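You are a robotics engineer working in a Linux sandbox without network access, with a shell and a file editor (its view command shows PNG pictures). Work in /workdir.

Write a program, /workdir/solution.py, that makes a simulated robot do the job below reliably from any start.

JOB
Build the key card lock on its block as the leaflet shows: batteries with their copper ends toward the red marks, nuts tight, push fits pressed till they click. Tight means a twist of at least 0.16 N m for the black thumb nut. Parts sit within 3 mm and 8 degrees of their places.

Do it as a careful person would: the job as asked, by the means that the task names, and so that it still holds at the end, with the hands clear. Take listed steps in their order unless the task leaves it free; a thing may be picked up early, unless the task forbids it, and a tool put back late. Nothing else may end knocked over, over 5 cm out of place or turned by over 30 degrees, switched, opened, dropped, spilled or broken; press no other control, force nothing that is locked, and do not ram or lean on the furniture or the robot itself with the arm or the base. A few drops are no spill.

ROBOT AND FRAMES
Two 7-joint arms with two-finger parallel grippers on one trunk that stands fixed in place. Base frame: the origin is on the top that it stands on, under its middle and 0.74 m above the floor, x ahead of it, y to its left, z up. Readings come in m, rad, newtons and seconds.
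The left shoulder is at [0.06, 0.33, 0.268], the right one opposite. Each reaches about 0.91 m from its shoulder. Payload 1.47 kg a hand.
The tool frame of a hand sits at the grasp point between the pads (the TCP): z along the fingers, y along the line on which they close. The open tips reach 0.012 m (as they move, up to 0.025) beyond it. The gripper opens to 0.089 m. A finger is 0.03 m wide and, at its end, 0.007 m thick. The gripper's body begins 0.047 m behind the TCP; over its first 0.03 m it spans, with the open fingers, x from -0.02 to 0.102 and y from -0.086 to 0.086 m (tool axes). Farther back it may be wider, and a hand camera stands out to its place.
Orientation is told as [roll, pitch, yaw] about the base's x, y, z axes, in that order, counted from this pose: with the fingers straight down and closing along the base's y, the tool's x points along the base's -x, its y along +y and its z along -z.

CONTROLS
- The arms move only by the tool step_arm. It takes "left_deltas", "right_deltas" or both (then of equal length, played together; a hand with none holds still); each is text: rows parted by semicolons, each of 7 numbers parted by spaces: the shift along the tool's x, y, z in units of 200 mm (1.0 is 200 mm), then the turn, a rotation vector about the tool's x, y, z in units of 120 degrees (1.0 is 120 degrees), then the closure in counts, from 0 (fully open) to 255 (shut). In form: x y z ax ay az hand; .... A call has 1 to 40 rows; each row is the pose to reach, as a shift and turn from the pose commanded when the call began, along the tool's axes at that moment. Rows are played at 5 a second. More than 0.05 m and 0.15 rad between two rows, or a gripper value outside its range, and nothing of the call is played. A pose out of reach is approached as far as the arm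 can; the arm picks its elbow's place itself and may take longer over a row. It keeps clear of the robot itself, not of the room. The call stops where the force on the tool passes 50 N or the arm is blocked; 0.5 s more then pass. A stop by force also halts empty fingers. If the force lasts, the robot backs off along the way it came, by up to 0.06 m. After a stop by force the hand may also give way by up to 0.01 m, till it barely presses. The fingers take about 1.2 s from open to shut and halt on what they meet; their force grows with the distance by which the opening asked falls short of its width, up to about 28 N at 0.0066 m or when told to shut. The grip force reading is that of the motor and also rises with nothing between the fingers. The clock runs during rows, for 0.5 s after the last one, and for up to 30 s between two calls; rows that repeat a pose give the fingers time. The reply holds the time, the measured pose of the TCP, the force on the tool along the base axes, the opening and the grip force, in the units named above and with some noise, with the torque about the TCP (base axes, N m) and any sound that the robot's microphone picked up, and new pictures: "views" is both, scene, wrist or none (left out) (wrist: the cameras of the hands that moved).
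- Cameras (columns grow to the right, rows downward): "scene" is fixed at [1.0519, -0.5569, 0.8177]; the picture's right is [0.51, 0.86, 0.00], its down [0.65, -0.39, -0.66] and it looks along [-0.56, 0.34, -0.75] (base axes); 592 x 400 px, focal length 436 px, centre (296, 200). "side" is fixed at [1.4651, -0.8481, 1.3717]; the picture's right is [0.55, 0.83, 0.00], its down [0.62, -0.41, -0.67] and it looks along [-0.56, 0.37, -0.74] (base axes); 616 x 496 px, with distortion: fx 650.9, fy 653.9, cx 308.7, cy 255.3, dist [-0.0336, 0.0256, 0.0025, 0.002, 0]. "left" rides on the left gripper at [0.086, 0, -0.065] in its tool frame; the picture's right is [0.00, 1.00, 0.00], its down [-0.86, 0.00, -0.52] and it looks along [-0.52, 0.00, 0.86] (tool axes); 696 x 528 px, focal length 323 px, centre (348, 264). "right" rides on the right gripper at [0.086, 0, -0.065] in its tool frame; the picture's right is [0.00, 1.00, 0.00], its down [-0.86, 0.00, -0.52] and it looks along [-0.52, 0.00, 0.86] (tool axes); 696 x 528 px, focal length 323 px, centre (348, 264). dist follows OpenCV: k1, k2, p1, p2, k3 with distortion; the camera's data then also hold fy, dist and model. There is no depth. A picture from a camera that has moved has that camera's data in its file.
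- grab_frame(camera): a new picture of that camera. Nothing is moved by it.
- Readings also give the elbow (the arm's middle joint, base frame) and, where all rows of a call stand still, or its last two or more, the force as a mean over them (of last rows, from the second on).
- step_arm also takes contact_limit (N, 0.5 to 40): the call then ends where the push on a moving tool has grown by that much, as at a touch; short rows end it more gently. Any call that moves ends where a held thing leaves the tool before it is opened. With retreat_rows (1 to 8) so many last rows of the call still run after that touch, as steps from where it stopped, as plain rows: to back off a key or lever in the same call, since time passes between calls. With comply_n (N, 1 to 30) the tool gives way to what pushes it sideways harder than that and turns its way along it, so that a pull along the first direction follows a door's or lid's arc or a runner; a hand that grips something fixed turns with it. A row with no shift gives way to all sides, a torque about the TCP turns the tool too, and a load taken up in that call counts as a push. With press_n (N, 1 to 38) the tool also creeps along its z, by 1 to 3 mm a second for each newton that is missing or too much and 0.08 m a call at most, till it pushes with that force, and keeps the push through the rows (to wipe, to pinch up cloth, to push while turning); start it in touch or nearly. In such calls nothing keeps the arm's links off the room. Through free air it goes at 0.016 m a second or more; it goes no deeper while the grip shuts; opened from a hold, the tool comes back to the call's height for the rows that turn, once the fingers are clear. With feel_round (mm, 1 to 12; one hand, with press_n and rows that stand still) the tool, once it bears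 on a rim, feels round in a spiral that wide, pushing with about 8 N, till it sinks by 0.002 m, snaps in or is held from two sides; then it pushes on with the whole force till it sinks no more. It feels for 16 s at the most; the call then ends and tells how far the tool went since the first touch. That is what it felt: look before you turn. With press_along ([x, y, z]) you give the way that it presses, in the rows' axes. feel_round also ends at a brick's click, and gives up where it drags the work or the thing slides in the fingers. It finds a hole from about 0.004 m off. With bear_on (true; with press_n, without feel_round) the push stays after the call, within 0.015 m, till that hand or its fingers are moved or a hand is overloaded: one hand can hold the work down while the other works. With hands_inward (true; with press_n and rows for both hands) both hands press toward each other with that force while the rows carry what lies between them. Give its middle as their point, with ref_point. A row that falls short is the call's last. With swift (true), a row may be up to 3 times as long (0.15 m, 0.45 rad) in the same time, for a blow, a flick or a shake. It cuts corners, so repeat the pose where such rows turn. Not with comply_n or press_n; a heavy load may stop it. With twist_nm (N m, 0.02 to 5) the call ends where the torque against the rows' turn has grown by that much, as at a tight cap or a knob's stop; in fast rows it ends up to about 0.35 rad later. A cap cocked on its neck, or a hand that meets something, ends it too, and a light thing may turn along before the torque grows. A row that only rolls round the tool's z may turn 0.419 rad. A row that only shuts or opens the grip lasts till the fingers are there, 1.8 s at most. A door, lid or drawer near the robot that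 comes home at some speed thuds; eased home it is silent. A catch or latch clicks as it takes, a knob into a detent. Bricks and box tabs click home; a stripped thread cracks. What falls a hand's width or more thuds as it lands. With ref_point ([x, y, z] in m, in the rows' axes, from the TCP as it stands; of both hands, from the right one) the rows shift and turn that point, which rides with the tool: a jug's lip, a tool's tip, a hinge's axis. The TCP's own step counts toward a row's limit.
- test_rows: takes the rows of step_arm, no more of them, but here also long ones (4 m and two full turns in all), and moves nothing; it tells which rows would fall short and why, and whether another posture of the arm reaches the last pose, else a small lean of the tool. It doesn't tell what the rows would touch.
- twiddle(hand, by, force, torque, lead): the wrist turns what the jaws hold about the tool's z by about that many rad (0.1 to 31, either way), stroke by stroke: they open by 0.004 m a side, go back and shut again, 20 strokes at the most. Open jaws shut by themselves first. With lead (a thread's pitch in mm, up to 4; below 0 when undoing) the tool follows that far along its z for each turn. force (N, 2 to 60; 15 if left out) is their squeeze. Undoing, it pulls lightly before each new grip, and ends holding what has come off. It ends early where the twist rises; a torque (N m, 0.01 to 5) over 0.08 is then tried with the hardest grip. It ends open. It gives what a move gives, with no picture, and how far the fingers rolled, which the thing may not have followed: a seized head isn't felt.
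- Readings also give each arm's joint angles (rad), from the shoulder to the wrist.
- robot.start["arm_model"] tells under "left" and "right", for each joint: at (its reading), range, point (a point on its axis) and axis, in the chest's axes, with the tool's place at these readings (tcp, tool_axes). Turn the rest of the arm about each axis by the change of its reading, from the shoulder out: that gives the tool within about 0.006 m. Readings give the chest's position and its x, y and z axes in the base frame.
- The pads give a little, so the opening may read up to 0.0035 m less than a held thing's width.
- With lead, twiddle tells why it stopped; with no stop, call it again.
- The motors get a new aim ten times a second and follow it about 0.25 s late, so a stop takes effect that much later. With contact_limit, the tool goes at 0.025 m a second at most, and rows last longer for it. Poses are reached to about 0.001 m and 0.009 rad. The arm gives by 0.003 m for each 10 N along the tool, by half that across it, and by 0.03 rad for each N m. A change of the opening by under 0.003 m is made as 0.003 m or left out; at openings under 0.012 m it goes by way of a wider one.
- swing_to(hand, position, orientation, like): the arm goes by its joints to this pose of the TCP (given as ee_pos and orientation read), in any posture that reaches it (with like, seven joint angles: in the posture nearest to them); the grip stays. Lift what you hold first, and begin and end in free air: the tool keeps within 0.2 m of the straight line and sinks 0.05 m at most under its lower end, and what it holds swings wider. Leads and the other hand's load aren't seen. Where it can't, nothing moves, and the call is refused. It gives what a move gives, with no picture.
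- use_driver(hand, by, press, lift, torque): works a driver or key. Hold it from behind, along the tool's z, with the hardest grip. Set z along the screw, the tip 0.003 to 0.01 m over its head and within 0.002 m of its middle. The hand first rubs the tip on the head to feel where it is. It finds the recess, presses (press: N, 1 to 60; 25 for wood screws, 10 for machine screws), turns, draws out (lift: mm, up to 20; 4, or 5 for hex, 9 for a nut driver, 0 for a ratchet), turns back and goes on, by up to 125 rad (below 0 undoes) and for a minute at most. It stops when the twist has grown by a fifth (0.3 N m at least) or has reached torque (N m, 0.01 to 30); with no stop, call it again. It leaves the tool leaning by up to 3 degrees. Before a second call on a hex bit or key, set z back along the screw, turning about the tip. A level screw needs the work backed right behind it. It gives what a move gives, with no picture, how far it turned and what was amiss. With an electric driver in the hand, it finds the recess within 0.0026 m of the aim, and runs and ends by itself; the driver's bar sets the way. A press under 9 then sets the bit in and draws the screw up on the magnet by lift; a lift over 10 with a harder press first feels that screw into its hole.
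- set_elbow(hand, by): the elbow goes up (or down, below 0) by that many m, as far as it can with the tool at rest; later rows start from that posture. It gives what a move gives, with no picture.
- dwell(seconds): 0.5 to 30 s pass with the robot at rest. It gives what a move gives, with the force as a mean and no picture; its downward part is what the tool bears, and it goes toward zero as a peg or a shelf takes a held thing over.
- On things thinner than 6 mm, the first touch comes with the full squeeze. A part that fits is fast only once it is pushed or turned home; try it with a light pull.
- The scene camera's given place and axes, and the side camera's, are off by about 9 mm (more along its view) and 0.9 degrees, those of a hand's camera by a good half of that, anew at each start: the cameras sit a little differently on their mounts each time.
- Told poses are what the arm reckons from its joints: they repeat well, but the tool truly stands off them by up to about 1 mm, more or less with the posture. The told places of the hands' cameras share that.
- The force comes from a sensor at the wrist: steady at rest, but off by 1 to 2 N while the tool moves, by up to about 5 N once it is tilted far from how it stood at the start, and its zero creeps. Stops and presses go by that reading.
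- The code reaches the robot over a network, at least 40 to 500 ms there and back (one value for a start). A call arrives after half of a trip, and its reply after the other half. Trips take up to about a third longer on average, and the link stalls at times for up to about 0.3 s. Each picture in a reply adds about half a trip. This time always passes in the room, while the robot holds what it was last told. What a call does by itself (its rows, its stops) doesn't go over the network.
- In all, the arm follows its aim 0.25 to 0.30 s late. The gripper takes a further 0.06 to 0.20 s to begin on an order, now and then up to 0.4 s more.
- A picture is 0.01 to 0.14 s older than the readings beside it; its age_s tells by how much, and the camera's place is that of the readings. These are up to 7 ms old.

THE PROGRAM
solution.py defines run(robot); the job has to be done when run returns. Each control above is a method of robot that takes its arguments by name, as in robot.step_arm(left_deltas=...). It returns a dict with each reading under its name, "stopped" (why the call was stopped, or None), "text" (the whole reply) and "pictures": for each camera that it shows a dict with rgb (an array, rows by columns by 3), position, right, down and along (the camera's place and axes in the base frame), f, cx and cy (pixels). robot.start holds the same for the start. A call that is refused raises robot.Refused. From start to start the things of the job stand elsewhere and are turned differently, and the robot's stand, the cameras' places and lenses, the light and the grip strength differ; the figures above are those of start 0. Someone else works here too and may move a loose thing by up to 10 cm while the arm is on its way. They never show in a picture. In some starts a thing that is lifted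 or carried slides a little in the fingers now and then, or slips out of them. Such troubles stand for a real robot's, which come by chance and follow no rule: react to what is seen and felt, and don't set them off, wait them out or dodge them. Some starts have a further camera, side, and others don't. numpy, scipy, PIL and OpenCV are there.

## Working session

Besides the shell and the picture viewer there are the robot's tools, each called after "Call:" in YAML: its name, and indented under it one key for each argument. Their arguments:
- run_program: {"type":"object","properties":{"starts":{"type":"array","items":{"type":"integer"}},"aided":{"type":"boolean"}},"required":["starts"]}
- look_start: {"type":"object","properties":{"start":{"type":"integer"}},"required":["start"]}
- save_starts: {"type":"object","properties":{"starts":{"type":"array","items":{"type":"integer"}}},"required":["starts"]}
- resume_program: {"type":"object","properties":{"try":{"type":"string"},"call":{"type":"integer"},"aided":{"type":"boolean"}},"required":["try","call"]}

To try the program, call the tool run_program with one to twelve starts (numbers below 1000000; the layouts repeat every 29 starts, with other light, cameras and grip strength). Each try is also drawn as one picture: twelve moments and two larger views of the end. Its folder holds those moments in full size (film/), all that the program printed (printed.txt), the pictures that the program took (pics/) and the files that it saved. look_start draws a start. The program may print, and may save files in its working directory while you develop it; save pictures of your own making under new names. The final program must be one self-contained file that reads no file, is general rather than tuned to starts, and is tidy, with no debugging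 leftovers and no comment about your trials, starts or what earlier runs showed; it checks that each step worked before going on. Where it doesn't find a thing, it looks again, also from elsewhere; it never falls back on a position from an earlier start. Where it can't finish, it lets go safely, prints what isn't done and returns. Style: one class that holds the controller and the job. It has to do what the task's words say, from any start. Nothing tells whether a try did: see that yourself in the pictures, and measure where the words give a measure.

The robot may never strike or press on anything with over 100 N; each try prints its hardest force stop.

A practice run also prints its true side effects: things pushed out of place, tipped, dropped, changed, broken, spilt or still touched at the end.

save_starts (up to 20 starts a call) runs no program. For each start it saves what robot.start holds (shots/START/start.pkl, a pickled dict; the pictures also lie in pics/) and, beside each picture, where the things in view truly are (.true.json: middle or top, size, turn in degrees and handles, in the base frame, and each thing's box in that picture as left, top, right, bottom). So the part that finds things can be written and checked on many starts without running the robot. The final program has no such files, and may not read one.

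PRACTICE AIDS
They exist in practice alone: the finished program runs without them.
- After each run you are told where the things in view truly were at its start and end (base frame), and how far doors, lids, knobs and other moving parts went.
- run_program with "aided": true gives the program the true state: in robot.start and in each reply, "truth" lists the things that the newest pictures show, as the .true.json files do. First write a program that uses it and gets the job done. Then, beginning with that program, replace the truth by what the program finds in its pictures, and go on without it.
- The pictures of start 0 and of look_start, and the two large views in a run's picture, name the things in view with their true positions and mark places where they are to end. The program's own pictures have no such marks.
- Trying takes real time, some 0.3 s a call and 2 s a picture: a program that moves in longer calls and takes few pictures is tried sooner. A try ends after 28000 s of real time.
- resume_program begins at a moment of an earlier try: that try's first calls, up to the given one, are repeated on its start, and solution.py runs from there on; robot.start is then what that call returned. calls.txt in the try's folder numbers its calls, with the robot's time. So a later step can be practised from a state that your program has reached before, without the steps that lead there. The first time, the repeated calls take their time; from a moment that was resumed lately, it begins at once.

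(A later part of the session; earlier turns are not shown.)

```bash
cd /workdir && cat dev/s3_vision.py dev/s3b_find.py
```

```text
# ---------------------------------------------------------------- pictures

def make_view(picture, correction=np.eye(4), hides=()):
    """A picture with the pose of its camera; hides lists the things that ride in front of that camera."""
    axes = Rotation.from_matrix(np.array([picture['right'], picture['down'], picture['along']]).T).as_matrix()
    rgb, f, centre = picture['rgb'], picture['f'], np.array([picture['cx'], picture['cy']]) - 0.5
    if picture.get('dist') is not None:
        lens = np.array([[f, 0, centre[0]], [0, picture.get('fy', f), centre[1]], [0, 0, 1]])
        plain = np.array([[f, 0, centre[0]], [0, f, centre[1]], [0, 0, 1]])
        rgb = cv2.undistort(rgb, lens, np.array(picture['dist'], float), None, plain)
    told = pose(picture['position'], axes)
    return SimpleNamespace(rgb=rgb.astype(np.float32), f=f, centre=centre, told=told, camera=told @ correction,
                           hides=list(hides), blur=None, paints=None)


def project(view, points, camera=None):
    local = apply(inv(view.camera if camera is None else camera), points)
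    return local[..., :2] / np.maximum(local[..., 2:], 1e-3) * view.f + view.centre


def rays_of(view, pixels):
    local = np.c_[(pixels - view.centre) / view.f, np.ones(len(pixels))]
    return local @ view.camera[:3, :3].T / np.linalg.norm(local, axis=1)[:, None]


def in_picture(view, pixels, margin=3):
    return ((pixels > margin) & (pixels < np.array(view.rgb.shape[1::-1]) - 1 - margin)).all(-1)


def sample(image, pixels):
    """Values of an image at an array of pixels of shape (n, ..., 2)."""
    rows = pixels.reshape(len(pixels), -1, 2).astype(np.float32)
    parts = [cv2.remap(image, rows[k:k + 30000], None, cv2.INTER_LINEAR) for k in range(0, len(rows), 30000)]
    return np.concatenate(parts).reshape(pixels.shape[:-1] + image.shape[2:])


def trace(view, pixels, scene):
    """What a scene should show at these pixels: depth, paint, colour and the index of the thing (-1: the mat)."""
    eye, rays = view.camera[:3, 3], rays_of(view, pixels)
    depth, paint = np.full(len(rays), np.inf), np.zeros(len(rays), int)
    up, owner = np.ones(len(rays)), np.full(len(rays), -1)
    for index, (shape, frame) in enumerate(scene):
        to = apply(frame, shape.centre) - eye
        near = np.flatnonzero(to @ to - np.maximum(rays @ to, 0) ** 2 <= shape.radius ** 2)
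        if len(near):
            distance, which, normal = cast(shape, apply(inv(frame), eye), rays[near] @ frame[:3, :3])
            hit = distance < depth[near]
            near = near[hit]
            depth[near], paint[near], owner[near] = distance[hit], shape.paint[which[hit]], index
            up[near] = np.clip(normal[hit] @ frame[2, :3], 0, 1)
    return depth, paint, FACING_UP[paint] * up[:, None] + FACING_SIDE[paint] * (1 - up[:, None]), owner


def visible_edges(view, shape, frame, others, most=900, hidden=True):
    """The edge points of a shape that the view should show clearly, with the change of colour across them."""
    eye, scene = view.camera[:3, 3], [(shape, frame), *others, *view.hides * hidden]
    local, tangent, owner = edge_points(shape, apply(inv(frame), eye))
    world = apply(frame, local)
    pixel, depth = project(view, world), np.linalg.norm(world - eye, axis=1)
    keep = np.flatnonzero(in_picture(view, pixel))
    keep = keep[::len(keep) // (5 * most) + 1]
    keep = keep[trace(view, pixel[keep], scene)[0] > depth[keep] - 0.3 * MM]
    run = project(view, world[keep] + tangent[keep] @ frame[:3, :3].T * MM) - pixel[keep]
    length = np.linalg.norm(run, axis=1) + 1e-9
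    normal = run[:, ::-1] * (1, -1) / length[:, None]
    probes = pixel[keep, None] + normal[:, None] * np.array([-2.2, -0.7, 0.7, 2.2])[:, None]
    _, paint, colour, seen = trace(view, probes.reshape(-1, 2), scene)
    paint, colour, seen = paint.reshape(-1, 4), colour.reshape(-1, 4, 3), seen.reshape(-1, 4)
    contrast = np.linalg.norm(colour[:, 2] - colour[:, 1], axis=1)
    clutter = np.linalg.norm(colour[:, [0, 3]] - colour[:, [1, 2]], axis=2).max(1)
    good = (contrast > 14) & (clutter < 0.6 * contrast + 25) & (seen[:, 1:3] == 0).any(1)
    keep, contrast, colour, shine = keep[good], contrast[good], colour[good], SHINE[paint[good], None]
    hues = np.array([colour[:, 2] * shine[:, 2] ** k - colour[:, 1] / shine[:, 1] ** k for k in (-1, 0, 1)])
    facing = np.minimum(1, length[good] * depth[keep] / view.f / MM)
    return SimpleNamespace(
        view=view, points=local[keep], pixel=pixel[keep], normal=normal[good], contrast=contrast,
        hues=(hues / np.linalg.norm(hues, axis=2, keepdims=True)).astype(np.float32),
        weight=shape.weight[owner[keep]] * facing * np.clip(contrast / 80, 0.4, 1))


def edge_strength(edges, slope):
    """How strongly colour slopes of shape (point, place, 3) resemble the changes that the edges should show."""
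    return np.maximum(slope @ edges.hues.transpose(1, 2, 0), 0).max(-1)


def match_edges(edges, within):
    """Moves each edge point across its edge to the best edge of the picture within about so many pixels."""
    reach = np.ceil(max(3, 2 * within))
    across, offsets = np.arange(-reach - 1, reach + 1.1, 0.5), np.arange(-reach, reach + 0.1, 0.5)
    line = edges.pixel[:, None] + edges.normal[:, None] * across[:, None]
    run = edges.normal[:, None, ::-1] * (1, -1)
    profile = sum(sample(edges.view.rgb, line + run * side) for side in (-1, 0, 1)) / 3
    strength = edge_strength(edges, (profile[:, 4:] + profile[:, 3:-1] - profile[:, 1:-3] - profile[:, :-4]) / 2)
    inner = strength[:, 1:-1]
    crest = (inner >= strength[:, :-2]) & (inner > strength[:, 2:])
    merit = crest * np.sqrt(inner) * np.exp(-0.5 * (offsets[1:-1] / within) ** 2)
    best, rows = merit.argmax(1) + 1, np.arange(len(merit))
    left, top, right = (strength[rows, best + k] for k in (-1, 0, 1))
    offset = offsets[best] + np.clip(0.25 * (right - left) / np.maximum(2 * top - left - right, 1e-6), -0.5, 0.5)
    edges.found = edges.pixel + edges.normal * offset[:, None]
    edges.trust = (merit.max(1) > 0) * np.clip((top - 7) / np.minimum(0.25 * edges.contrast + 3, 30), 0, 1)
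    return edges


def misses(edges, frame, camera=None):
    return ((project(edges.view, apply(frame, edges.points), camera) - edges.found) * edges.normal).sum(-1)


def robust_step(residuals, weights, sigmas, start, scale):
    """One Gauss-Newton step of a fit that shrugs off outliers; sigmas hold the unknowns near zero."""
    base = residuals(start)
    slopes = np.array([(residuals(start + 1e-5 * unit) - base) / 1e-5 for unit in np.eye(len(start))]).T
    step, prior = np.zeros(len(start)), 1 / np.asarray(sigmas) ** 2
    for _ in range(5):
        weighted = slopes.T * weights / (1 + ((base + slopes @ step) / scale) ** 2)
        step = -np.linalg.solve(weighted @ slopes + np.diag(prior), weighted @ base + prior * start)
    return start + step


ON_TABLE = (0.02, 0.02, 0, 0, 0, 0.5)
FREE = (0.01, 0.01, 0.01, 0.1, 0.1, 0.1)


def fit(views, shape, frame, others=(), sigmas=ON_TABLE, about=None, windows=(4, 2.5, 1.5, 1)):
    """Fits a shape's pose to the edges in the views.

    sigmas tell how far it may shift along and turn about the axes of the frame about (its own, if none is given).
    The result holds the pose, the share of its edges that were found, and the matched edges."""
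    about, sigmas = frame if about is None else about, np.array(sigmas, float)
    free = np.flatnonzero(sigmas)

    def moved(values):
        twist = np.zeros(6)
        twist[free] = values
        return about @ pose(twist[:3], twist[3:]) @ inv(about) @ frame

    def residuals(values):
        at = moved(values)
        return np.concatenate([misses(edges, at) for edges in matched])

    values, matched = np.zeros(len(free)), []
    for within in windows:
        matched = [visible_edges(view, shape, moved(values), others) for view in views]
        matched = [match_edges(edges, within) for edges in matched if len(edges.points) > 12]
        if not matched:
            return SimpleNamespace(frame=frame, share=0.0, matched=[])
        weights = np.concatenate([edges.weight * edges.trust for edges in matched])
        values = robust_step(residuals, weights * 80 / (80 + weights.sum()), sigmas[free], values, 0.6 * within)
    share = weights @ np.exp(-0.5 * residuals(values) ** 2) / sum(edges.weight.sum() for edges in matched)
    return SimpleNamespace(frame=moved(values), share=share, matched=matched)


def edge_scores(edges, frame, shifts, blur):
    """How much edge weight lies on edges of the blurred picture with frame moved by each shift, and how much is seen."""
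    view, blur = edges.view, max(1.0, round(2 * blur) / 2)
    if blur != view.blur:
        soft = cv2.GaussianBlur(view.rgb, (0, 0), blur)
        view.blur, view.slopes = blur, [cv2.Sobel(soft, -1, 1 - k, k, scale=blur / 4) for k in (0, 1)]
    pixels = project(view, apply(frame, edges.points)[:, None] + shifts)
    slope = sum(sample(view.slopes[k], pixels) * edges.normal[:, k, None, None] for k in (0, 1))
    full = np.minimum(0.3 * edges.contrast + 5, 35)[:, None]
    return edges.weight @ np.tanh(edge_strength(edges, slope) / full), edges.weight @ in_picture(view, pixels)


def pixel_size(view, point):
    return np.linalg.norm(point - view.camera[:3, 3]) / view.f


def grid(x, y, step):
    """Level shifts that cover these two ranges."""
    return np.stack(np.meshgrid(*(np.arange(low, high + step / 2, step) for low, high in (x, y)), [0]), -1).reshape(-1, 3)


def seek(view, shape, frame, others, span, turn):
    """The pose within span and turn of frame, level with it, at which the shape's edges lie best in the view."""
    edges, centre = visible_edges(view, shape, frame, others, most=250), apply(frame, shape.centre)
    if len(edges.points) < 12:
        return frame
    step = max(1.5 * pixel_size(view, centre), span / 12)
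    shifts, best, best_score = grid((-span, span), (-span, span), step), frame, -1
    for angle in np.linspace(-turn, turn, 2 * int(np.ceil(turn * shape.radius / (1.5 * step))) + 1):
        turned = pose(centre, (0, 0, angle)) @ pose(-centre) @ frame
        score = edge_scores(edges, turned, shifts, 0.6 * step / pixel_size(view, centre))[0]
        if score.max() > best_score:
            best, best_score = pose(shifts[score.argmax()]) @ turned, score.max()
    return best


def calibrate(matched, frame):
    """The camera's offset on its hand and the block's pose that explain the block's edges in several views."""
    def unpack(values):
        return pose(values[:3], values[3:6]), frame @ flat(values[6], values[7], 0, values[8])

    def residuals(values):
        correction, block = unpack(values)
        return np.concatenate([misses(edges, block, pose(shift) @ edges.view.told @ correction)
                               for edges, shift in zip(matched, values[9:].reshape(-1, 3))])

    sigmas = [0.005] * 3 + [0.01] * 3 + [0.05, 0.05, 0.2] + [0.15 * MM] * 3 * len(matched)
    weights = np.concatenate([0.2 * edges.weight * edges.trust for edges in matched])
    values = np.zeros(len(sigmas))
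    for scale in (10, 3, 1, 0.6):
        values = robust_step(residuals, weights, sigmas, values, scale)
    return unpack(values)


# ---------------------------------------------------------------- finding things by their colours

def tint(rgb):
    """Brightness, redness and blueness, on scales on which a change of the light only adds to them."""
    return (np.log(rgb + 20) @ np.array([[1 / 3, 1, 0], [1 / 3, -1, -1], [1 / 3, 0, 1]])).astype(np.float32)


def mat_tint(view, block):
    """The tint of the mat, which tells what the light is like. Till the block is found, the mat is taken to be the
    greenest of the pale areas."""
    if block is not None:
        pixels = project(view, apply(block, grid(*MAT, 0.005)))
        pixels = pixels[sample(view.clear, pixels) > 0.9]
        if len(pixels) > 30:
            return np.median(tint(sample(view.rgb, pixels)), axis=0)
    areas = tint(cv2.medianBlur(view.rgb.astype(np.uint8), 15)[::4, ::4].reshape(-1, 3).astype(float))
    areas = areas[(np.abs(areas - (4.8, 0, -0.15)) < (0.8, 0.2, 0.25)).all(1)]
    if len(areas) < 100:
        return tint(FACING_UP[0])
    mat = np.median(areas[np.argsort(areas @ (0, 2, 1))[:len(areas) // 15]], axis=0)
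    for _ in range(2):
        mat = np.median(areas[np.argsort(np.linalg.norm((areas - mat)[:, 1:], axis=1))[:len(areas) // 5]], axis=0)
    return mat


def paint_maps(view, block):
    """How likely (0 to 255) each pixel is to show each paint and not the ground, which is pale and smooth."""
    seen = tint(cv2.GaussianBlur(view.rgb, (0, 0), 0.7)) - mat_tint(view, block)
    soft = cv2.GaussianBlur(seen, (0, 0), 1.2)
    rough = cv2.morphologyEx(soft, cv2.MORPH_GRADIENT, np.ones((5, 5))) @ np.float32([1, 2, 2])
    bare = (np.abs(soft - (-0.2, 0.04, 0)) < (0.75, 0.12, 0.2)).all(2) & (rough < 0.18)
    _, labels, stats, _ = cv2.connectedComponentsWithStats(cv2.morphologyEx(np.uint8(bare), cv2.MORPH_OPEN, np.ones((9, 9))))
    bare = np.float32((labels > 0) & (stats[labels, cv2.CC_STAT_AREA] > 2500))[..., None]
    sums = np.dstack([soft * bare, bare])
    sums = cv2.GaussianBlur(sums, (0, 0), 3) + 0.01 * cv2.GaussianBlur(sums, (0, 0), 15)
    ground = sums[..., :3] / (sums[..., 3:] + 1e-5)

    def nearness(wanted, sigma):
        return 1 / (1 + np.square(np.square(seen - np.float32(wanted)) @ np.float32(1 / sigma ** 2) / 5))

    def painted(colour, shine):
        wanted = tint(colour) - tint(FACING_UP[0])
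        hue = np.abs(wanted) * (0, 0.2, 0.3) + 0.12 * np.abs(wanted[1:]).sum() * np.array([0, 1, 1])
        return nearness(wanted, (0.25 * shine ** 0.5, 0.02, 0.03) + hue)

    raised_off = 1 - nearness(ground, np.array([0.08, 0.03, 0.04]))
    return np.array([np.uint8(255 * np.maximum(painted(up, shine), painted(side, shine)) * raised_off)
                     for up, side, shine in zip(FACING_UP, FACING_SIDE, SHINE)])


def uncovered(view, scene):
    """1 at the pixels that show neither a thing of the scene nor the gripper, else 0."""
    height, width = view.rgb.shape[:2]
    pixels = np.stack(np.meshgrid(np.arange(1.5, width, 4), np.arange(1.5, height, 4)), -1)
    free = trace(view, pixels.reshape(-1, 2), [*scene, *view.hides])[3].reshape(pixels.shape[:2]) < 0
    return cv2.resize(cv2.erode(free.astype(np.float32), np.ones((2, 2))), (width, height))


def likeness(views, shape, frame, shifts=np.zeros((1, 3))):
    """How well each paint of a shape shows where it should and not next to that, with frame moved by each shift."""
    pad = np.array([1, 1, 0]) * (0.004 + 0.04 * shape.radius)
    cloud = np.random.default_rng(0).uniform(shape.low - pad, shape.high + pad, (220, 3))
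    agreed, seen = np.zeros(len(shifts)), np.full(len(shifts), 0.1)
    for view in views:
        eye = apply(inv(frame), view.camera[:3, 3])
        rays = (cloud - eye) / np.linalg.norm(cloud - eye, axis=1)[:, None]
        depth, which, _ = cast(shape, eye, rays)
        hit = np.isfinite(depth)
        points = np.where(hit[:, None], eye + rays * np.where(hit, depth, 0)[:, None], cloud)
        paint = np.where(hit, shape.paint[which], 0)
        beside, group = paint[np.where(hit & (paint != paint[:, None]), rays @ rays.T, -1).argmax(1)], hit * (which + 1)
        weight = (np.bincount(group)[group] + 6.0) ** -0.6
        own, other = (part / max(part.sum(), 1e-9) for part in (weight * hit, weight * (beside != paint) * (beside > 0)))
        pixels = np.rint(project(view, apply(frame, points)[:, None] + shifts)).astype(int)
        inside = in_picture(view, pixels, 0)
        columns, rows = np.moveaxis(pixels * inside[..., None], -1, 0)
        clear = view.clear[rows, columns] * inside
        agreed += own @ (view.paints[paint[:, None], rows, columns] * clear)
        agreed -= other @ (view.paints[beside[:, None], rows, columns] * clear)
        seen += own @ clear
    return agreed / seen / 255


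def best_views(views, points, count=3):
    """The views that show these points most clearly and steeply."""
    middle = points.mean(0)
    merits = [sample(view.clear, project(view, points)).mean() * np.cos(slant(middle - view.camera[:3, 3]))
              / np.sqrt(pixel_size(view, middle)) for view in views]
    return [views[k] for k in np.argsort(merits)[::-1][:count] if merits[k] >= 0.5 * max(merits)]


def likely_spots(views, shape, spots):
    """Those of the spots for a shape's biggest solid round which the views show its paints."""
    paints, width, shown, seen = list(set(shape.paint)), 0.7 * (shape.high - shape.low)[:2].min(), 0, 0.2
    for view in views:
        pixels = project(view, spots)
        clear, size = sample(view.clear, pixels), int(width / pixel_size(view, spots.mean(0))) + 1
        shown = shown + clear * sample(cv2.blur(view.paints[paints].max(0), (size, size)), pixels)
        seen = seen + clear
    return spots[shown > 90 * seen]


def read_colours(views, scene, block):
    for view in views:
        view.clear = uncovered(view, scene)
        if view.paints is None:
            view.paints = paint_maps(view, block)


def judge(views, shape, frame, others, span, turn):
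    """Refines a rough pose, and scores it by the edges and the colours that it explains."""
    frame = seek(views[0], shape, frame, others, span, turn)
    about = pose(apply(frame, shape.centre))
    frame = fit(views, shape, frame, others, about=about, windows=(4, 2.5, 1.5, 1)).frame
    fits = [fit([view], shape, frame, others, (MM, MM, 0, 0, 0, 0.03), about, (1.5, 1)) for view in views]
    weights = [sum(edges.weight.sum() for edges in found.matched) + 1e-9 for found in fits]
    share = np.average([found.share for found in fits], weights=weights)
    return SimpleNamespace(frame=frame, share=share, score=share + likeness(views, shape, frame)[0])


def search(views, shape, lie, area, others, count, alike=1):
    """The best matches of a shape that lies so, in any turn, the best first.

    The area is a frame with a range along its x and y. alike counts the turns in which the shape looks the same."""
    step, core = max(0.0025, 0.06 * shape.radius), apply(lie, shape.mid[shape.half.prod(1).argmax()])
    lie = pose(-core * (1, 1, 0)) @ lie
    spots = likely_spots(views, shape, apply(area[0], grid(*area[1:], step)) * (1, 1, 0) + core * (0, 0, 1))
    spots = spots[distances(others, spots) > 0.002]
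    tiles, found = np.unique(np.floor(spots / max(0.1, shape.radius * 2)), axis=0, return_inverse=True)[1].ravel(), []
    for tile in np.unique(tiles):
        middle = spots[tiles == tile].mean(0)
        shifts = spots[tiles == tile] - middle
        near = best_views(views, middle + (shifts[:, None] + grid((-1, 1), (-1, 1), 1) * shape.radius / 2).reshape(-1, 3))
        for turn in np.linspace(0, 2 * np.pi / alike, int(np.pi / alike * shape.radius / step) + 1, endpoint=False):
            frame = flat(*middle[:2], 0, turn) @ lie
            colour = likeness(near, shape, frame, shifts)
            good = np.flatnonzero(colour > max(0.15, 0.6 * colour.max()))
            matched = [visible_edges(view, shape, frame, [], most=80, hidden=False) for view in near if len(good)]
            scores = [edge_scores(edges, frame, shifts[good], 0.6 * step / pixel_size(edges.view, middle))
                      for edges in matched if len(edges.points) > 12]
            if scores:
                on, seen = np.sum(scores, axis=0)
                score = colour[good] + on / (seen + 3)
                found += [(score[k], pose(shifts[good[k]]) @ frame, near) for k in np.argsort(-score)[:12]]
    rough = []
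    for _, frame, near in sorted(found, key=lambda entry: -entry[0]):
        if len(rough) < count and all(apart(shape, frame, other) > 0.4 * shape.radius or gap(frame, other)[1] > 1.2
                                      for other, _ in rough):
            rough.append((frame, near))
    matches = [judge(near, shape, frame, others, step, step / shape.radius) for frame, near in rough]
    return sorted(matches, key=lambda match: -match.score)


def apart(shape, frame, other):
    return np.linalg.norm(apply(frame, shape.centre) - apply(other, shape.centre))


def around(point, reach):
    return pose(point), (-reach, reach), (-reach, reach)
```

```bash
cd /workdir && cat dev/s4_arm.py && sed -n 1,300p dev/s5_job.py
```

```text
# ---------------------------------------------------------------- the arms

STRETCHED = 0.40


def make_arm(start, hand):
    model, chest = start['arm_model'][hand], pose(start['chest position'], np.array(start['chest axes']).T)
    axes = np.array(model['axis']) @ chest[:3, :3].T
    tool = pose(model['tcp'], Rotation.from_matrix(np.array(model['tool_axes']).T).as_matrix())
    return SimpleNamespace(at=np.array(model['at']), limits=np.array(model['range']), tool=chest @ tool,
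                           points=apply(chest, model['point']), axes=axes / np.linalg.norm(axes, axis=1)[:, None])


def forward(arm, joints):
    """The tool's pose, and the point and axis of each joint."""
    turn, shift, points, axes = np.eye(3), np.zeros(3), [], []
    for point, axis, change in zip(arm.points, arm.axes, joints - arm.at):
        points.append(turn @ point + shift)
        axes.append(turn @ axis)
        turn = turn @ rot(axis * change)
        shift = points[-1] - turn @ point
    return pose(shift, turn) @ arm.tool, np.array(points), np.array(axes)


def posture(arm, tool):
    """Joint angles for this pose of the tool with the elbow straight up, or None if it is out of reach."""
    out = tool[:3, 3] - 0.247 * tool[:3, 2] - arm.points[0]
    if np.linalg.norm(out) > 0.79:
        return None
    joints = np.array([np.arctan2(out[1], out[0]) * arm.axes[0, 2], 0.3, 0, 1.7, 0, 1.1, 0])
    here, _, axes = forward(arm, joints)
    joints[6] = np.arctan2(np.cross(here[:3, 0], tool[:3, 0]) @ axes[6], here[:3, 0] @ tool[:3, 0])
    for _ in range(25):
        here, points, axes = forward(arm, joints)
        error = np.r_[tool[:3, 3] - here[:3, 3], 0.3 * rotvec(tool @ inv(here))]
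        if np.linalg.norm(error) < 0.1 * MM:
            joints[6] = wrap(joints[6])
            return joints
        slopes = np.vstack([np.cross(axes, here[:3, 3] - points).T, 0.3 * axes.T]) * (1, 1, 0, 1, 1, 1, 1)
        step = slopes.T @ np.linalg.solve(slopes @ slopes.T + 1e-5 * np.eye(6), error)
        joints = joints + step * min(1.0, 0.5 / np.abs(step).max())
        joints[3] = max(joints[3], STRETCHED + 0.05)
    return None


def within_reach(arm, tool):
    """This pose, drawn toward the shoulder as far as it has to be."""
    for share in np.arange(0, 0.5, 0.015):
        nearer = pose(share * (arm.points[0] - tool[:3, 3]) * (1, 1, 0)) @ tool
        if posture(arm, nearer) is not None:
            return nearer
    raise RuntimeError('a place is out of reach')


def strain(arm, joints):
    """How awkward a posture is: 0 if it is easy, infinite if a joint is at its end.

    The last joint is never quite at its end, since the arm can swing its elbow aside to help it."""
    if joints is None:
        return np.inf
    room = np.minimum(joints - arm.limits[:, 0], arm.limits[:, 1] - joints)
    if room[:6].min() < 0.12:
        return np.inf
    stretch, straight_wrist = max(0.0, 0.45 / (joints[3] - STRETCHED) - 0.7), max(0.0, 0.3 - abs(joints[5]))
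    return stretch + straight_wrist + max(0.0, 0.6 - room.min()) + 8 * max(0.0, 0.15 - room[6])


def link_points(arm, joints):
    """Points along the middle of the arm's links beyond the shoulder; the links are about 0.05 thick round them."""
    tool, points, _ = forward(arm, joints)
    chain = [*points[[1, 3, 5, 6]], apply(tool, (0, 0, -0.16))]
    return np.vstack([np.linspace(a, b, 10) for a, b in zip(chain, chain[1:])])[5:]


def pointing(yaw, lean=0.0):
    """The tool's axes when it points down and then leans toward its camera."""
    return rot((0, 0, yaw)) @ DOWN @ rot((0, lean, 0))


def line(start, end, step=0.035, turn=0.12):
    distance, angle = gap(start, end)
    count = max(1, int(np.ceil(max(distance / step, angle / turn))))
    return [between(start, end, k / count) for k in range(1, count + 1)]


def way_up(tool):
    """The most upward direction in which the fingers can leave a thing that lies between them."""
    up = np.array([0, 0, 1]) - tool[2, 1] * tool[:3, 1]
    return up / np.linalg.norm(up)


def grasp_axes(grip):
    """The ways in which the tool may be turned in a grip, in the part's frame."""
    if grip.spin is None:
        across, closings = np.roll(grip.closing, 1), [grip.closing, -grip.closing]
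    else:
        across, closings = grip.spin, [rot(grip.spin * angle) @ grip.closing for angle in np.arange(0, 360, 15) * DEG]
    return [np.array([across, closing, np.cross(across, closing)]).T @ rot((0, angle, 0))
            for closing in closings for angle in np.arange(0, 360, 7.5) * DEG]


def best_hold(grip, axes, floors):
    """The tool's pose on a part that gives the pads the best hold above the floors, and how good that hold is.

    Each floor is the part's pose and the height that the fingertips have to keep there."""
    aside, depth = (grid.reshape(-1, 1) * MM for grid in np.meshgrid(np.arange(-12, 13), np.arange(0, 30, 0.25)))
    tips, patch = grip.centre + aside * axes[:, 0] + depth * axes[:, 2], grip.patch @ axes
    inside = np.minimum(0.015 - np.abs(patch[:, 0] - aside), depth - patch[:, 2])
    quality = np.clip(inside / 0.003, 0, 1).mean(1)
    for frame, height in floors:
        dip = np.abs(frame[2, :3] @ axes[:, :2]) @ (0.015, grip.width / 2 + 0.012)
        quality[apply(frame, tips)[:, 2] - dip < height] = 0
    best = np.argmax(quality - 8 * np.abs(aside[:, 0]) - 2 * np.abs(depth[:, 0] - 0.009))
    return pose(tips[best] - axes[:, 2] * tip_reach(grip.width), axes), quality[best]


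def squeezed(grip, in_hand):
    """A part's pose in the hand once the fingers have centred it and turned it flat against the pads."""
    if grip.spin is None:
        closing = in_hand[:3, :3] @ grip.closing
        turn = np.cross(closing, (0, np.sign(closing[1]), 0))
    else:
        axis = in_hand[:3, :3] @ grip.spin
        turn = np.cross(axis, axis * (1, 0, 1))
    centre = apply(in_hand, grip.centre)
    return pose(centre * (1, 0, 1), turn) @ pose(-centre) @ in_hand


# ---------------------------------------------------------------- the job

HANDS = ('left', 'right')
PARKED = {'left': pose((0.2, 0.68, 0.38), pointing(-90 * DEG)), 'right': pose((0.2, -0.68, 0.38), pointing(90 * DEG))}
CRUISE = 0.068
SLACK = 0.018
MOST_LEAN = 55 * DEG
UPRIGHT = pose((0, 0, MAT_TOP))
RINGS = [ring * 0.9 * MM * np.array([np.cos(angle), np.sin(angle), 0])
         for ring in range(4) for angle in np.linspace(0, 2 * np.pi, max(1, 6 * ring), endpoint=False) + ring]
ON_BLOCK = (0.005, 0.005, 0.0007, 0.002, 0.002, 0.03)


class LockBuilder:
    def __init__(self, robot):
        self.robot, self.reply, self.arms = robot, robot.start, {}
        for hand in HANDS:
            self.hand, self.arms[hand] = hand, make_arm(robot.start, hand)
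            vars(self.arm).update(aim=self.tool(), readings=1, opening=FULL_OPENING, correction=None, barred=[])
        self.block, self.parts, self.rests, self.held, self.clicked = None, [], [], None, False

    def run(self):
        steps = [(name, seat) for name, kind in KINDS.items() for seat in kind.seats]
        try:
            self.clear_the_view()
            self.find_block()
            self.survey()
            while steps:
                self.complete(*steps[0])
                steps.pop(0)
        except (RuntimeError, self.robot.Refused) as trouble:
            print(f'Giving up, since {trouble}. Not done:', ', '.join(name for name, _ in steps))
        try:
            self.let_go()
            self.park()
        except (RuntimeError, self.robot.Refused) as trouble:
            print(f'The hand is not parked, since {trouble}.')

    def complete(self, name, seat):
        """Does one step of the leaflet; after a mishap it looks at everything afresh and starts the step over."""
        for attempt in range(1, 7):
            try:
                return self.mount(name, seat)
            except RuntimeError as trouble:
                print(f'Looking again, since {trouble}.')
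                self.let_go()
                self.survey(attempt)
        raise RuntimeError(f'the {name} would not go on')

    # ------------------------------------------------------------ moving

    @property
    def arm(self):
        return self.arms[self.hand]

    def reading(self, name):
        return np.array(self.reply[f'{self.hand}_{name}'])

    def tool(self):
        turn = Rotation.from_euler('xyz', self.reading('orientation')).as_matrix() @ DOWN
        return pose(self.reading('ee_pos'), turn)

    def note(self, reply, aim=None):
        """Takes in a reply, and keeps track of the commanded pose, from which the rows of the next call count."""
        self.reply, arm = reply, self.arm
        self.clicked |= 'snap' in reply['text']
        if aim is None or gap(aim, self.tool())[0] > 1.5 * MM or gap(aim, self.tool())[1] > 0.012:
            arm.aim, arm.readings = self.tool(), int(aim is not None)
        else:
            arm.readings = min(arm.readings + 1, 4)
            arm.aim = between(aim, self.tool(), 1 / arm.readings)
        if self.held:
            self.held.frame = self.tool() @ self.held.in_hand
            if 'left the tool' in (reply['stopped'] or ''):
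                part, self.held = self.held, None
                self.forget(part)
                raise RuntimeError(f'the {part.name} slipped out')

    def play(self, poses, **options):
        """Runs the tool through the poses, one for each row, and tells whether nothing stopped it."""
        counts = round(255 * (1 - self.arm.opening / FULL_OPENING))
        for first in range(0, len(poses), 40):
            steps = [inv(self.arm.aim) @ frame for frame in poses[first:first + 40]]
            rows = [' '.join(f'{value:.6f}' for value in (*step[:3, 3] / 0.2, *rotvec(step) / (120 * DEG)))
                    for step in steps]
            text = '; '.join(f'{row} {counts}' for row in rows)
            reply = self.robot.step_arm(**{self.hand + '_deltas': text}, **options)
            self.note(reply, None if reply['stopped'] or 'press_n' in options else self.arm.aim @ steps[-1])
            if reply['stopped'] or 'out of reach' in reply['text']:
                return False
        return True

    def move(self, target, step=0.03, **options):
        return self.play(line(self.arm.aim, target, step) + [target], **options)

    def set_opening(self, opening):
        self.arm.opening = float(np.clip(opening, 0, FULL_OPENING))
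        self.play([self.arm.aim] * 3)
        return float(self.reading('gripper_width'))

    def press(self, force, **options):
        """Pushes straight down with this force, giving way to the sides."""
        down = (-self.arm.aim[2, :3]).round(4).tolist()
        return self.play([self.arm.aim] * 7, press_n=force, press_along=down, comply_n=1.5, **options)

    def swing(self, target):
        """Goes to a pose by the joints' shortest way, ending with the elbow up, and tells whether that worked."""
        angles = Rotation.from_matrix(target[:3, :3] @ DOWN).as_euler('xyz')
        try:
            self.note(self.robot.swing_to(hand=self.hand, position=target[:3, 3].tolist(), orientation=angles.tolist(),
                                          like=posture(self.arm, target).tolist()))
        except self.robot.Refused:
            return False
        return not self.reply['stopped']

    def load(self):
        """What rides on the tool."""
        held = [(self.held.shape, self.held.in_hand)] if self.held else []
        return [(gripper_shape(round(self.arm.opening / MM)), np.eye(4))] + held

    def route(self, target, height):
        """Stops on the way to above the target at which nothing of the load is under this height.

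        A swing arches upward, so a held part, which should not fall far if it slips, gets more stops."""
        points = outline(self.load())

        def lifted(frame):
            return within_reach(self.arm, raised(frame, max(0.0, height - apply(frame, points)[:, 2].min())))

        start, end = lifted(self.arm.aim), lifted(target)
        count = 1 + int(gap(start, end)[0] / 0.25) * bool(self.held)
        middle = np.linspace(self.posture_now(start), posture(self.arm, end), count + 1)[1:-1]
        return [start] + [lifted(forward(self.arm, joints)[0]) for joints in middle] + [end]

    def posture_now(self, tool):
        """The joint angles that a short move from here to this pose would leave."""
        joints = posture(self.arm, tool)
        joints[6] += 2 * np.pi * np.round((self.reading('joint angles')[6] - joints[6]) / (2 * np.pi))
        return joints

    def room_on(self, stops):
        """The least room that the arm and its load have as they swing from stop to stop."""
        scene, load = self.obstacles(self.held), self.load()
        postures = [self.posture_now(stops[0])] + [posture(self.arm, stop) for stop in stops[1:]]
        way = [joints for a, b in zip(postures, postures[1:]) for joints in np.linspace(a, b, int(np.abs(b - a).max() / 0.07) + 2)]
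        return min(min(clearance(scene, riding(load, forward(self.arm, joints)[0])),
                       self.elbow_room(self.arm, joints) + 0.02) for joints in way)

    def travel(self, target):
        """Goes up, swings across just high enough to clear everything, and comes down to the target."""
        lowest = min(outline(riding(self.load(), frame))[:, 2].min() for frame in (self.arm.aim, target))
        best = -np.inf, None
        for height in np.unique(np.maximum(lowest, CRUISE + np.r_[0:0.07:0.014, 0.08:0.25:0.04])):
            stops = self.route(target, height)
            room = self.room_on(stops)
            best = (room, stops) if room > best[0] + MM else best
            if room > 0.009:
                break
        first, *stops = best[1]
        arrived = self.move(first) and all(map(self.swing, stops)) and self.move(target)
        if not arrived or gap(self.tool(), target)[0] > 0.005 or gap(self.tool(), target)[1] > 0.03:
            self.arm.barred.append(target)
            raise RuntimeError('the arm did not arrive')

    def use(self, hand):
        """Changes over to this hand, with the other one out of the way."""
        if hand != self.hand:
            self.park()
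            self.hand = hand
        if self.block is not None and self.arm.correction is None:
            self.calibrate_camera()

    def park(self):
        self.travel(PARKED[self.hand])

    def clear_the_view(self):
        for self.hand in HANDS:
            self.move(raised(self.arm.aim, max(0.0, PARKED[self.hand][2, 3] - self.arm.aim[2, 3])))
            self.swing(PARKED[self.hand])

    # ------------------------------------------------------------ planning

    def things(self, *but):
        """What lies on the table, as far as it is known, without these parts."""
        parts = [(part.shape, part.frame) for part in self.parts if not any(part is other for other in but)]
        return [] if self.block is None else [(BLOCK, self.block)] + parts + self.rests

    def leaflet(self):
        return [] if self.block is None else [(LEAFLET, self.block)]

    def obstacles(self, *but):
        columns = [(COLUMN, pose(arm.points[0] * (1, 1, 0))) for arm in self.arms.values()]
        return self.things(*but) + columns + self.leaflet()

    def elbow_room(self, arm, joints):
        """How far an arm's links stay from the leaflet and from the room round the other arm's shoulder."""
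        links = link_points(arm, joints)
        across = np.linalg.norm((links - arm.points[0] * (1, -1, 1))[:, :2], axis=1).min()
        return min(distances(self.leaflet(), links).min() - 0.05, across - 0.25)

    def effort(self, hand, tool, opening, scene, rise=0.06):
        """How awkward it is for a hand to come down to this pose; infinite if it can't."""
        arm = self.arms[hand]
        joints = posture(arm, tool)
        cost = strain(arm, joints)
        if cost < np.inf:
            cost = max(cost, strain(arm, posture(arm, raised(tool, rise))))
        if cost == np.inf or self.elbow_room(arm, joints) < 0:
            return np.inf
        cost += 3 * sum(gap(tool, barred)[0] < 0.1 and gap(tool, barred)[1] < 0.2 for barred in arm.barred)
        room = clearance(scene, [(gripper_shape(round(opening / MM)), tool)])
        return np.inf if room < 0.2 * MM else cost + max(0.0, 1 - room / 0.003)

    def change_cost(self, hand):
        return (hand != self.hand) * (1.0 + (self.arms[hand].correction is None))

    def plan(self, part, places, floor, upright=False):
        """The easiest way to take a part to one of these places, or None."""
        options = []
        for grip in part.kind.grips:
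            for axes in grasp_axes(grip):
                for place in places if slant(part.frame[:3, :3] @ axes[:, 2]) < MOST_LEAN else []:
                    turns = [frame[:3, :3] @ axes for frame in (part.frame, place)]
                    leans = np.array([slant(turn[:, 2]) for turn in turns])
                    if leans[1] < (DEG if upright else MOST_LEAN):
                        sight = sum(max(0.0, slant(turn @ (-0.6, 0, 0.8)) - 0.8) for turn in turns)
                        cost = leans @ (0.4 + leans) + 2 * sight + 0.3 * gap(part.frame, place)[1]
                        options.append((cost, grip, axes, place))
        best = None
        at_pick = self.obstacles(part)
        at_place = self.obstacles(*[other for other in self.parts if other.name == part.name])
        for tried, (cost, grip, axes, place) in enumerate(sorted(options, key=lambda option: option[0])):
            if best and (cost >= best.cost or tried > 500):
                break
            grasp, quality = best_hold(grip, axes, [(part.frame, MAT_TOP + 2 * MM), (place, floor)])
            for hand in HANDS if quality > 0.25 else []:
                total = cost + 3 * (1 - quality) + self.change_cost(hand)
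                for frame, slack, scene in ((part.frame, SLACK, at_pick), (place, SLACK / 2, at_place)):
                    if total < (best.cost if best else np.inf):
                        total += self.effort(hand, frame @ grasp, grip.width + slack, scene)
                if total < (best.cost if best else np.inf):
                    best = SimpleNamespace(cost=total, hand=hand, grip=grip, grasp=grasp, place=place)
        return best

    # ------------------------------------------------------------ seeing

    def look(self):
        picture = self.robot.grab_frame(camera=self.hand)['pictures'][self.hand]
        hides = [(gripper_shape(round(float(self.reading('gripper_width')) / MM)), self.tool())]
        return make_view(picture, np.eye(4) if self.arm.correction is None else self.arm.correction, hides)

    def look_at(self, point, distance=0.3, floor=0.12, tilt=(0, 0, 0)):
        """Takes a picture of this point from above, or tilted so, with the hand that gets there most easily."""
        options = []
        for yaw in np.arange(0, 360, 30) * DEG:
            for lean in np.array([-15, 0, 20, 35]) * DEG:
                turn = pointing(yaw, lean)
                ray = turn @ CAMERA[:3, :3] @ (0, -0.196, 0.981)
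                tool = pose(point - distance * ray - turn @ CAMERA[:3, 3], turn)
                tool = raised(tool, max(0.0, floor - tool[2, 3]))
                for hand in HANDS:
                    cost = self.effort(hand, tool, FULL_OPENING, self.obstacles(), 0) + self.change_cost(hand)
                    cost += 3 * slant(ray @ rot(tilt)) ** 2 + 0.1 * gap(self.arms[hand].aim, tool)[1]
                    options.append((cost, hand, tool))
        cost, hand, tool = min(options, key=lambda option: option[0])
        if cost == np.inf:
            return None
        self.use(hand)
        self.arm.opening = FULL_OPENING
        self.travel(tool)
        return self.look()

    def block_guesses(self):
        """Places to look for the block: where the fixed cameras seem to show it, and then all over the table."""
        for camera in ('scene', 'side'):
            if camera in self.robot.start['pictures']:
                view = make_view(self.robot.grab_frame(camera=camera)['pictures'][camera])
                read_colours([view], [], None)
                for match in search([view], BLOCK, UPRIGHT, (np.eye(4), (0.1, 0.95), (-0.8, 0.8)), [], 4)[:1]:
                    yield match.frame[:3, 3]
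        yield from grid((0.4, 0.65), (-0.45, 0.45), 0.25)

    def find_block(self):
        for point in self.block_guesses():
            self.use(min(HANDS, key=lambda hand: np.linalg.norm(point - self.arms[hand].points[0])))
            view = self.look_at(point, 0.39, 0.33)
            if view is not None:
                read_colours([view], [], None)
                for match in search([view], BLOCK, UPRIGHT, around(point, 0.2), [], 4):
                    if match.share > 0.5 and match.score > 0.9:
                        self.block = match.frame
                        return
        raise RuntimeError('the block is nowhere to be seen')

    def calibrate_camera(self):
        """Looks at the block from four sides and from both ends to learn how the camera really sits on the hand."""
        self.arm.opening, views = FULL_OPENING, []
        others, out = self.things()[1:], self.block[:3, 3] - self.arm.points[0]
        height = max(0.115, outline(self.things())[:, 2].max() + 0.022)
        for end, yaw in zip((1, -1, 1, -1), np.arctan2(out[1], out[0]) + np.array([45, 135, 225, 315]) * DEG):
```

```bash
cd /workdir && sed -n 300,560p dev/s5_job.py
```

```text
        for end, yaw in zip((1, -1, 1, -1), np.arctan2(out[1], out[0]) + np.array([45, 135, 225, 315]) * DEG):
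            tools = [pose(apply(self.block, (end * x, 0, height - MAT_TOP)), pointing(yaw))
                     for x in np.arange(0.12, -0.17, -0.04)]
            tools = [tool for tool in tools if self.effort(self.hand, tool, FULL_OPENING, self.obstacles(), 0) < 1]
            if tools:
                self.travel(tools[0])
                views.append(self.look())
        block = self.block
        for span, windows in ((0.015, (6, 4, 2.5, 1.5, 1)), (0.002, (2.5, 1.5, 1))):
            fits = [fit([view], BLOCK, seek(view, BLOCK, block, others, span, 3 * span), others, FREE, windows=windows)
                    for view in views]
            matched = [found.matched[0] for found in fits if found.share > 0.35]
            if len(matched) < 3:
                raise RuntimeError(f'the {self.hand} camera could not be calibrated')
            correction, block = calibrate(matched, block)
            for view in views:
                view.camera = view.told @ correction
        self.arm.correction = correction
        self.set_block(block)

    def survey(self, attempt=0):
        """Looks over the whole mat, from other places at each attempt, and finds the parts that lie there."""
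        across = (-0.1, -0.04, -0.16)[attempt % 3]
        points = [apply(self.block, (x, across, 0)) for x in np.linspace(-0.3, 0.3, 5 + attempt % 2)]
        if np.linalg.norm(points[0] - self.arm.aim[:3, 3]) > np.linalg.norm(points[-1] - self.arm.aim[:3, 3]):
            points.reverse()
        views = [view for view in map(self.look_at, points) if view is not None]
        for part in self.loose():
            read_colours(views, self.things(part), self.block)
            near = best_views(views, apply(part.frame, part.shape.points[::20]))
            if judge(near, part.shape, part.frame, self.things(part), 0.002, 0.03).score < 0.8 * part.score:
                self.forget(part)
        for name in EASIEST_SEEN_FIRST:
            self.find_parts(name, views)

    def loose(self, name=None):
        return [part for part in self.parts if part.seat is None and name in (None, part.name)]

    def forget(self, part):
        self.parts = [other for other in self.parts if other is not part]

    def find_parts(self, name, views):
        """Searches the mat for the parts of this kind whose places are not known."""
        kind, shape = KINDS[name], SHAPES[name]
        missing = len(kind.seats) - sum(part.name == name for part in self.parts)
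        if not missing:
            return
        on_rests = name in RESTS and sum(rest is RESTS[name] for rest, _ in self.rests) < len(kind.seats)
        read_colours(views, self.things(), self.block)
        matches = search(views, ON_RESTS[name] if on_rests else shape, UPRIGHT, (self.block, *MAT), self.things(),
                         2 + 3 * missing, kind.yaws)
        for match in matches:
            taken = any(apart(shape, match.frame, part.frame) < shape.radius for part in self.loose(name))
            if missing and match.score > 0.55 and not taken:
                missing -= 1
                self.rests += [(RESTS[name], match.frame)] if on_rests else []
                self.parts.append(SimpleNamespace(name=name, shape=shape, kind=kind, frame=match.frame, seat=None,
                                                  score=match.score))

    def set_block(self, frame):
        for part in self.parts:
            if part.seat is not None:
                part.frame = frame @ inv(self.block) @ part.frame
        self.block = frame

    def measure_block(self, view):
        level = flat(*self.block[:2, 3], MAT_TOP, yaw_of(self.block))
        found = fit([view], BLOCK, level, self.things()[1:], ON_BLOCK)
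        if found.share > 0.35:
            self.set_block(found.frame)
        return found.share > 0.35

    def measure_loose(self, part):
        """Takes a close look at a part, which may have been moved or turned, and tells whether it lay as thought."""
        view, others, before = self.look(), self.things(part), part.frame
        read_colours([view], others, self.block)
        best = judge([view], part.shape, before, others, 0.004, 6 * DEG)
        for match in search([view], part.shape, before, around(apply(before, part.shape.centre), 0.03), others, 3,
                            part.kind.yaws)[:1]:
            best = match if match.score > best.score + 0.1 else best
        if best.share < 0.4 or best.score < 0.7:
            self.forget(part)
            raise RuntimeError(f'the {part.name} is not where it was')
        part.frame = best.frame
        return apart(part.shape, part.frame, before) < 0.006 and (part.name == 'nut' or gap(part.frame, before)[1] < 0.2)

    def still_there(self, part):
        view, others = self.look(), self.things(part)
        read_colours([view], others, self.block)
        match = judge([view], part.shape, part.frame, others, 0.004, 6 * DEG)
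        return match.score > 0.55 and apart(part.shape, match.frame, part.frame) < 0.003

    def measure_held(self, view):
        part = self.held
        found = fit([view], part.shape, part.frame, self.things(part), (0.001, 0, 0, 0, 0.01, 0.01 * (part.name == 'cover')),
                    self.tool() @ pose(apply(part.in_hand, part.grip.centre)), windows=(2.5, 1.5, 1))
        if found.share > 0.5 and gap(found.frame, part.frame)[0] < 1.5 * MM:
            part.frame, part.in_hand = found.frame, inv(self.tool()) @ found.frame

    def measure_seated(self, part):
        view = self.look()
        self.measure_block(view)
        found = fit([view], part.shape, part.frame, self.things(part), (0.002, 0.002, 0, 0, 0, 0.05))
        if found.share > 0.5:
            part.frame = found.frame

    # ------------------------------------------------------------ handling

    def hover(self, part, plan):
        """Brings the open fingers to just above a part."""
        self.use(plan.hand)
        self.arm.opening = plan.grip.width + SLACK
        tool = part.frame @ plan.grasp
        lowest = outline(riding(self.load(), tool))[:, 2].min()
        self.travel(raised(pose(0.03 * way_up(tool)) @ tool, max(0.0, CRUISE - 0.03 - lowest)))

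    def take(self, part, plan):
        tool = part.frame @ plan.grasp
        self.move(pose(0.025 * way_up(tool)) @ tool)
        if not self.move(tool, contact_limit=6):
            raise RuntimeError(f'the fingers met something beside the {part.name}')
        if not self.still_there(part):
            raise RuntimeError(f'the {part.name} has been moved')
        if abs(self.set_opening(plan.grip.width - 0.012) - plan.grip.width) > 2.5 * MM:
            raise RuntimeError(f'the fingers missed the {part.name}')
        part.grip, part.in_hand = plan.grip, squeezed(plan.grip, inv(self.tool()) @ part.frame)
        part.home, self.held = self.tool() @ part.in_hand, part
        self.move(raised(self.arm.aim, 0.022), 0.008)

    def release(self, slack=SLACK / 2):
        self.held = None
        self.set_opening(float(self.reading('gripper_width')) + slack)
        self.move(pose(0.025 * way_up(self.arm.aim)) @ self.arm.aim, 0.01)

    def let_go(self):
        """Frees the hand; what it still holds goes back to where it was taken."""
        if self.held:
            tool = self.held.home @ inv(self.held.in_hand)
            self.travel(raised(tool, 0.025))
            self.move(raised(tool, -0.002), 0.004, contact_limit=3)
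        self.release()

    def seat_now(self, part):
        """Where a part belongs: the spindle goes where the follower lies, and the lever where the spindle stands."""
        under = [other for other in self.parts if other.name == {'spindle': 'follower', 'lever': 'spindle'}.get(part.name)]
        seat = self.block @ part.goal
        return under[0].frame @ inv(self.block @ under[0].seat) @ seat if under else seat

    def height(self, part):
        return part.frame[2, 3] - self.seat_now(part)[2, 3]

    def over(self, part, height, aside=(0, 0, 0)):
        """The tool's pose that puts the held part this high over its seat."""
        return pose(self.block[:3, :3] @ aside) @ raised(self.seat_now(part), height) @ inv(part.in_hand)

    def line_up(self, part):
        """Holds a part just over its seat and measures both. The cover would hide the block, so it stays aside."""
        self.travel(self.over(part, part.kind.entry + 0.012, (0, -0.11 if part.name == 'cover' else 0, 0)))
        view = self.look()
        self.measure_held(view)
        self.measure_block(view)
        self.move(self.over(part, part.kind.entry + 0.012))
        self.move(self.over(part, part.kind.entry + 0.003))

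    def insert(self, part):
        """Lowers a part till it touches. While it catches on its seat, it is tried in ever wider rings round that."""
        self.clicked, heights = False, []
        for aside in RINGS:
            if heights:
                clear = self.height(part) + 0.002
                self.play([raised(self.arm.aim, 0.002), *[self.over(part, clear, aside)] * 2])
            self.move(self.over(part, -0.003, aside), 0.002 if part.kind.entry < 0.03 else 0.004, contact_limit=3)
            heights.append(self.height(part))
            if heights[-1] < part.kind.entered:
                return
        raise RuntimeError(f'the {part.name} keeps catching on its seat')

    def push_home(self):
        """Presses harder and harder till it clicks, and eases off again."""
        for force in (12, 21, 30, 38):
            if not self.clicked:
                self.press(force)
        self.press(1)

    def poke(self, part):
        """Presses a push fit with the closed fingertips."""
        button, scene, options = apply(self.seat_now(part), part.kind.button), self.obstacles(part), []
        for yaw in yaw_of(self.block) + np.arange(0, 360, 180 if part.name == 'battery' else 90) * DEG:
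            for lean in np.array([0, 10, 20, 30]) * DEG:
                tool = pose(button, pointing(yaw, lean)) @ pose((0.015 if lean else 0, 0, -tip_reach(0)))
                options.append((self.effort(self.hand, raised(tool, 0.001), 0, scene) + 3 * lean, tool))
        tool = min(options, key=lambda option: option[0])[1]
        self.arm.opening = 0.0
        above = raised(tool, part.kind.entered + 0.006)
        if gap(self.arm.aim, above)[1] < 0.1:
            self.play(line(self.arm.aim, above, 0.008) + [above] * 3)
        else:
            self.travel(above)
        self.move(raised(tool, -0.002), 0.003, contact_limit=3)
        self.push_home()
        self.move(raised(self.arm.aim, 0.025))

    def screw_down(self, part):
        """Runs a nut down its thread and tells whether it came tight."""
        self.press(4)
        self.held = None
        for _ in range(5):
            self.note(self.robot.twiddle(hand=self.hand, by=31, force=20, torque=0.25, lead=0.8))
            if self.reply['stopped']:
                break
        return 'torque asked for' in (self.reply['stopped'] or '')

    def fetch(self, name, seat):
        """Picks up the nearest part of a kind with a grip that suits this seat."""
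        if not self.loose(name):
            raise RuntimeError(f'the {name} is not to be seen')
        kind, centre = KINDS[name], SHAPES[name].centre
        part = min(self.loose(name), key=lambda part: gap(part.frame, self.block @ seat)[0])
        goals = [seat @ pose(centre, turn) @ pose(-centre) for turn in kind.alike]
        for _ in range(3):
            plan = self.plan(part, [self.block @ goal for goal in goals], MAT_TOP + seat[2, 3] + kind.floor, name == 'nut')
            if plan is None:
                raise RuntimeError(f'the {name} cannot be gripped where it lies')
            part.goal = inv(self.block) @ plan.place
            self.hover(part, plan)
            if self.measure_loose(part):
                self.take(part, plan)
                return part
        raise RuntimeError(f'the {name} does not lie still')

    def mount(self, name, seat):
        part = self.fetch(name, seat)
        self.line_up(part)
        self.insert(part)
        fast = part.kind.button is None
        if name == 'nut':
            fast = self.screw_down(part)
        elif not fast and name != 'battery':
            self.push_home()
        self.release(0.005 if name == 'battery' else SLACK / 2)
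        if part.kind.button is not None and not self.clicked:
            self.poke(part)
        if not (fast or self.clicked):
            raise RuntimeError(f'the {name} did not come fast')
        part.frame, part.seat = self.seat_now(part), part.goal
        self.arm.opening = 0.06
        self.play([raised(self.arm.aim, 0.015)] * 4)
        self.measure_seated(part)
```

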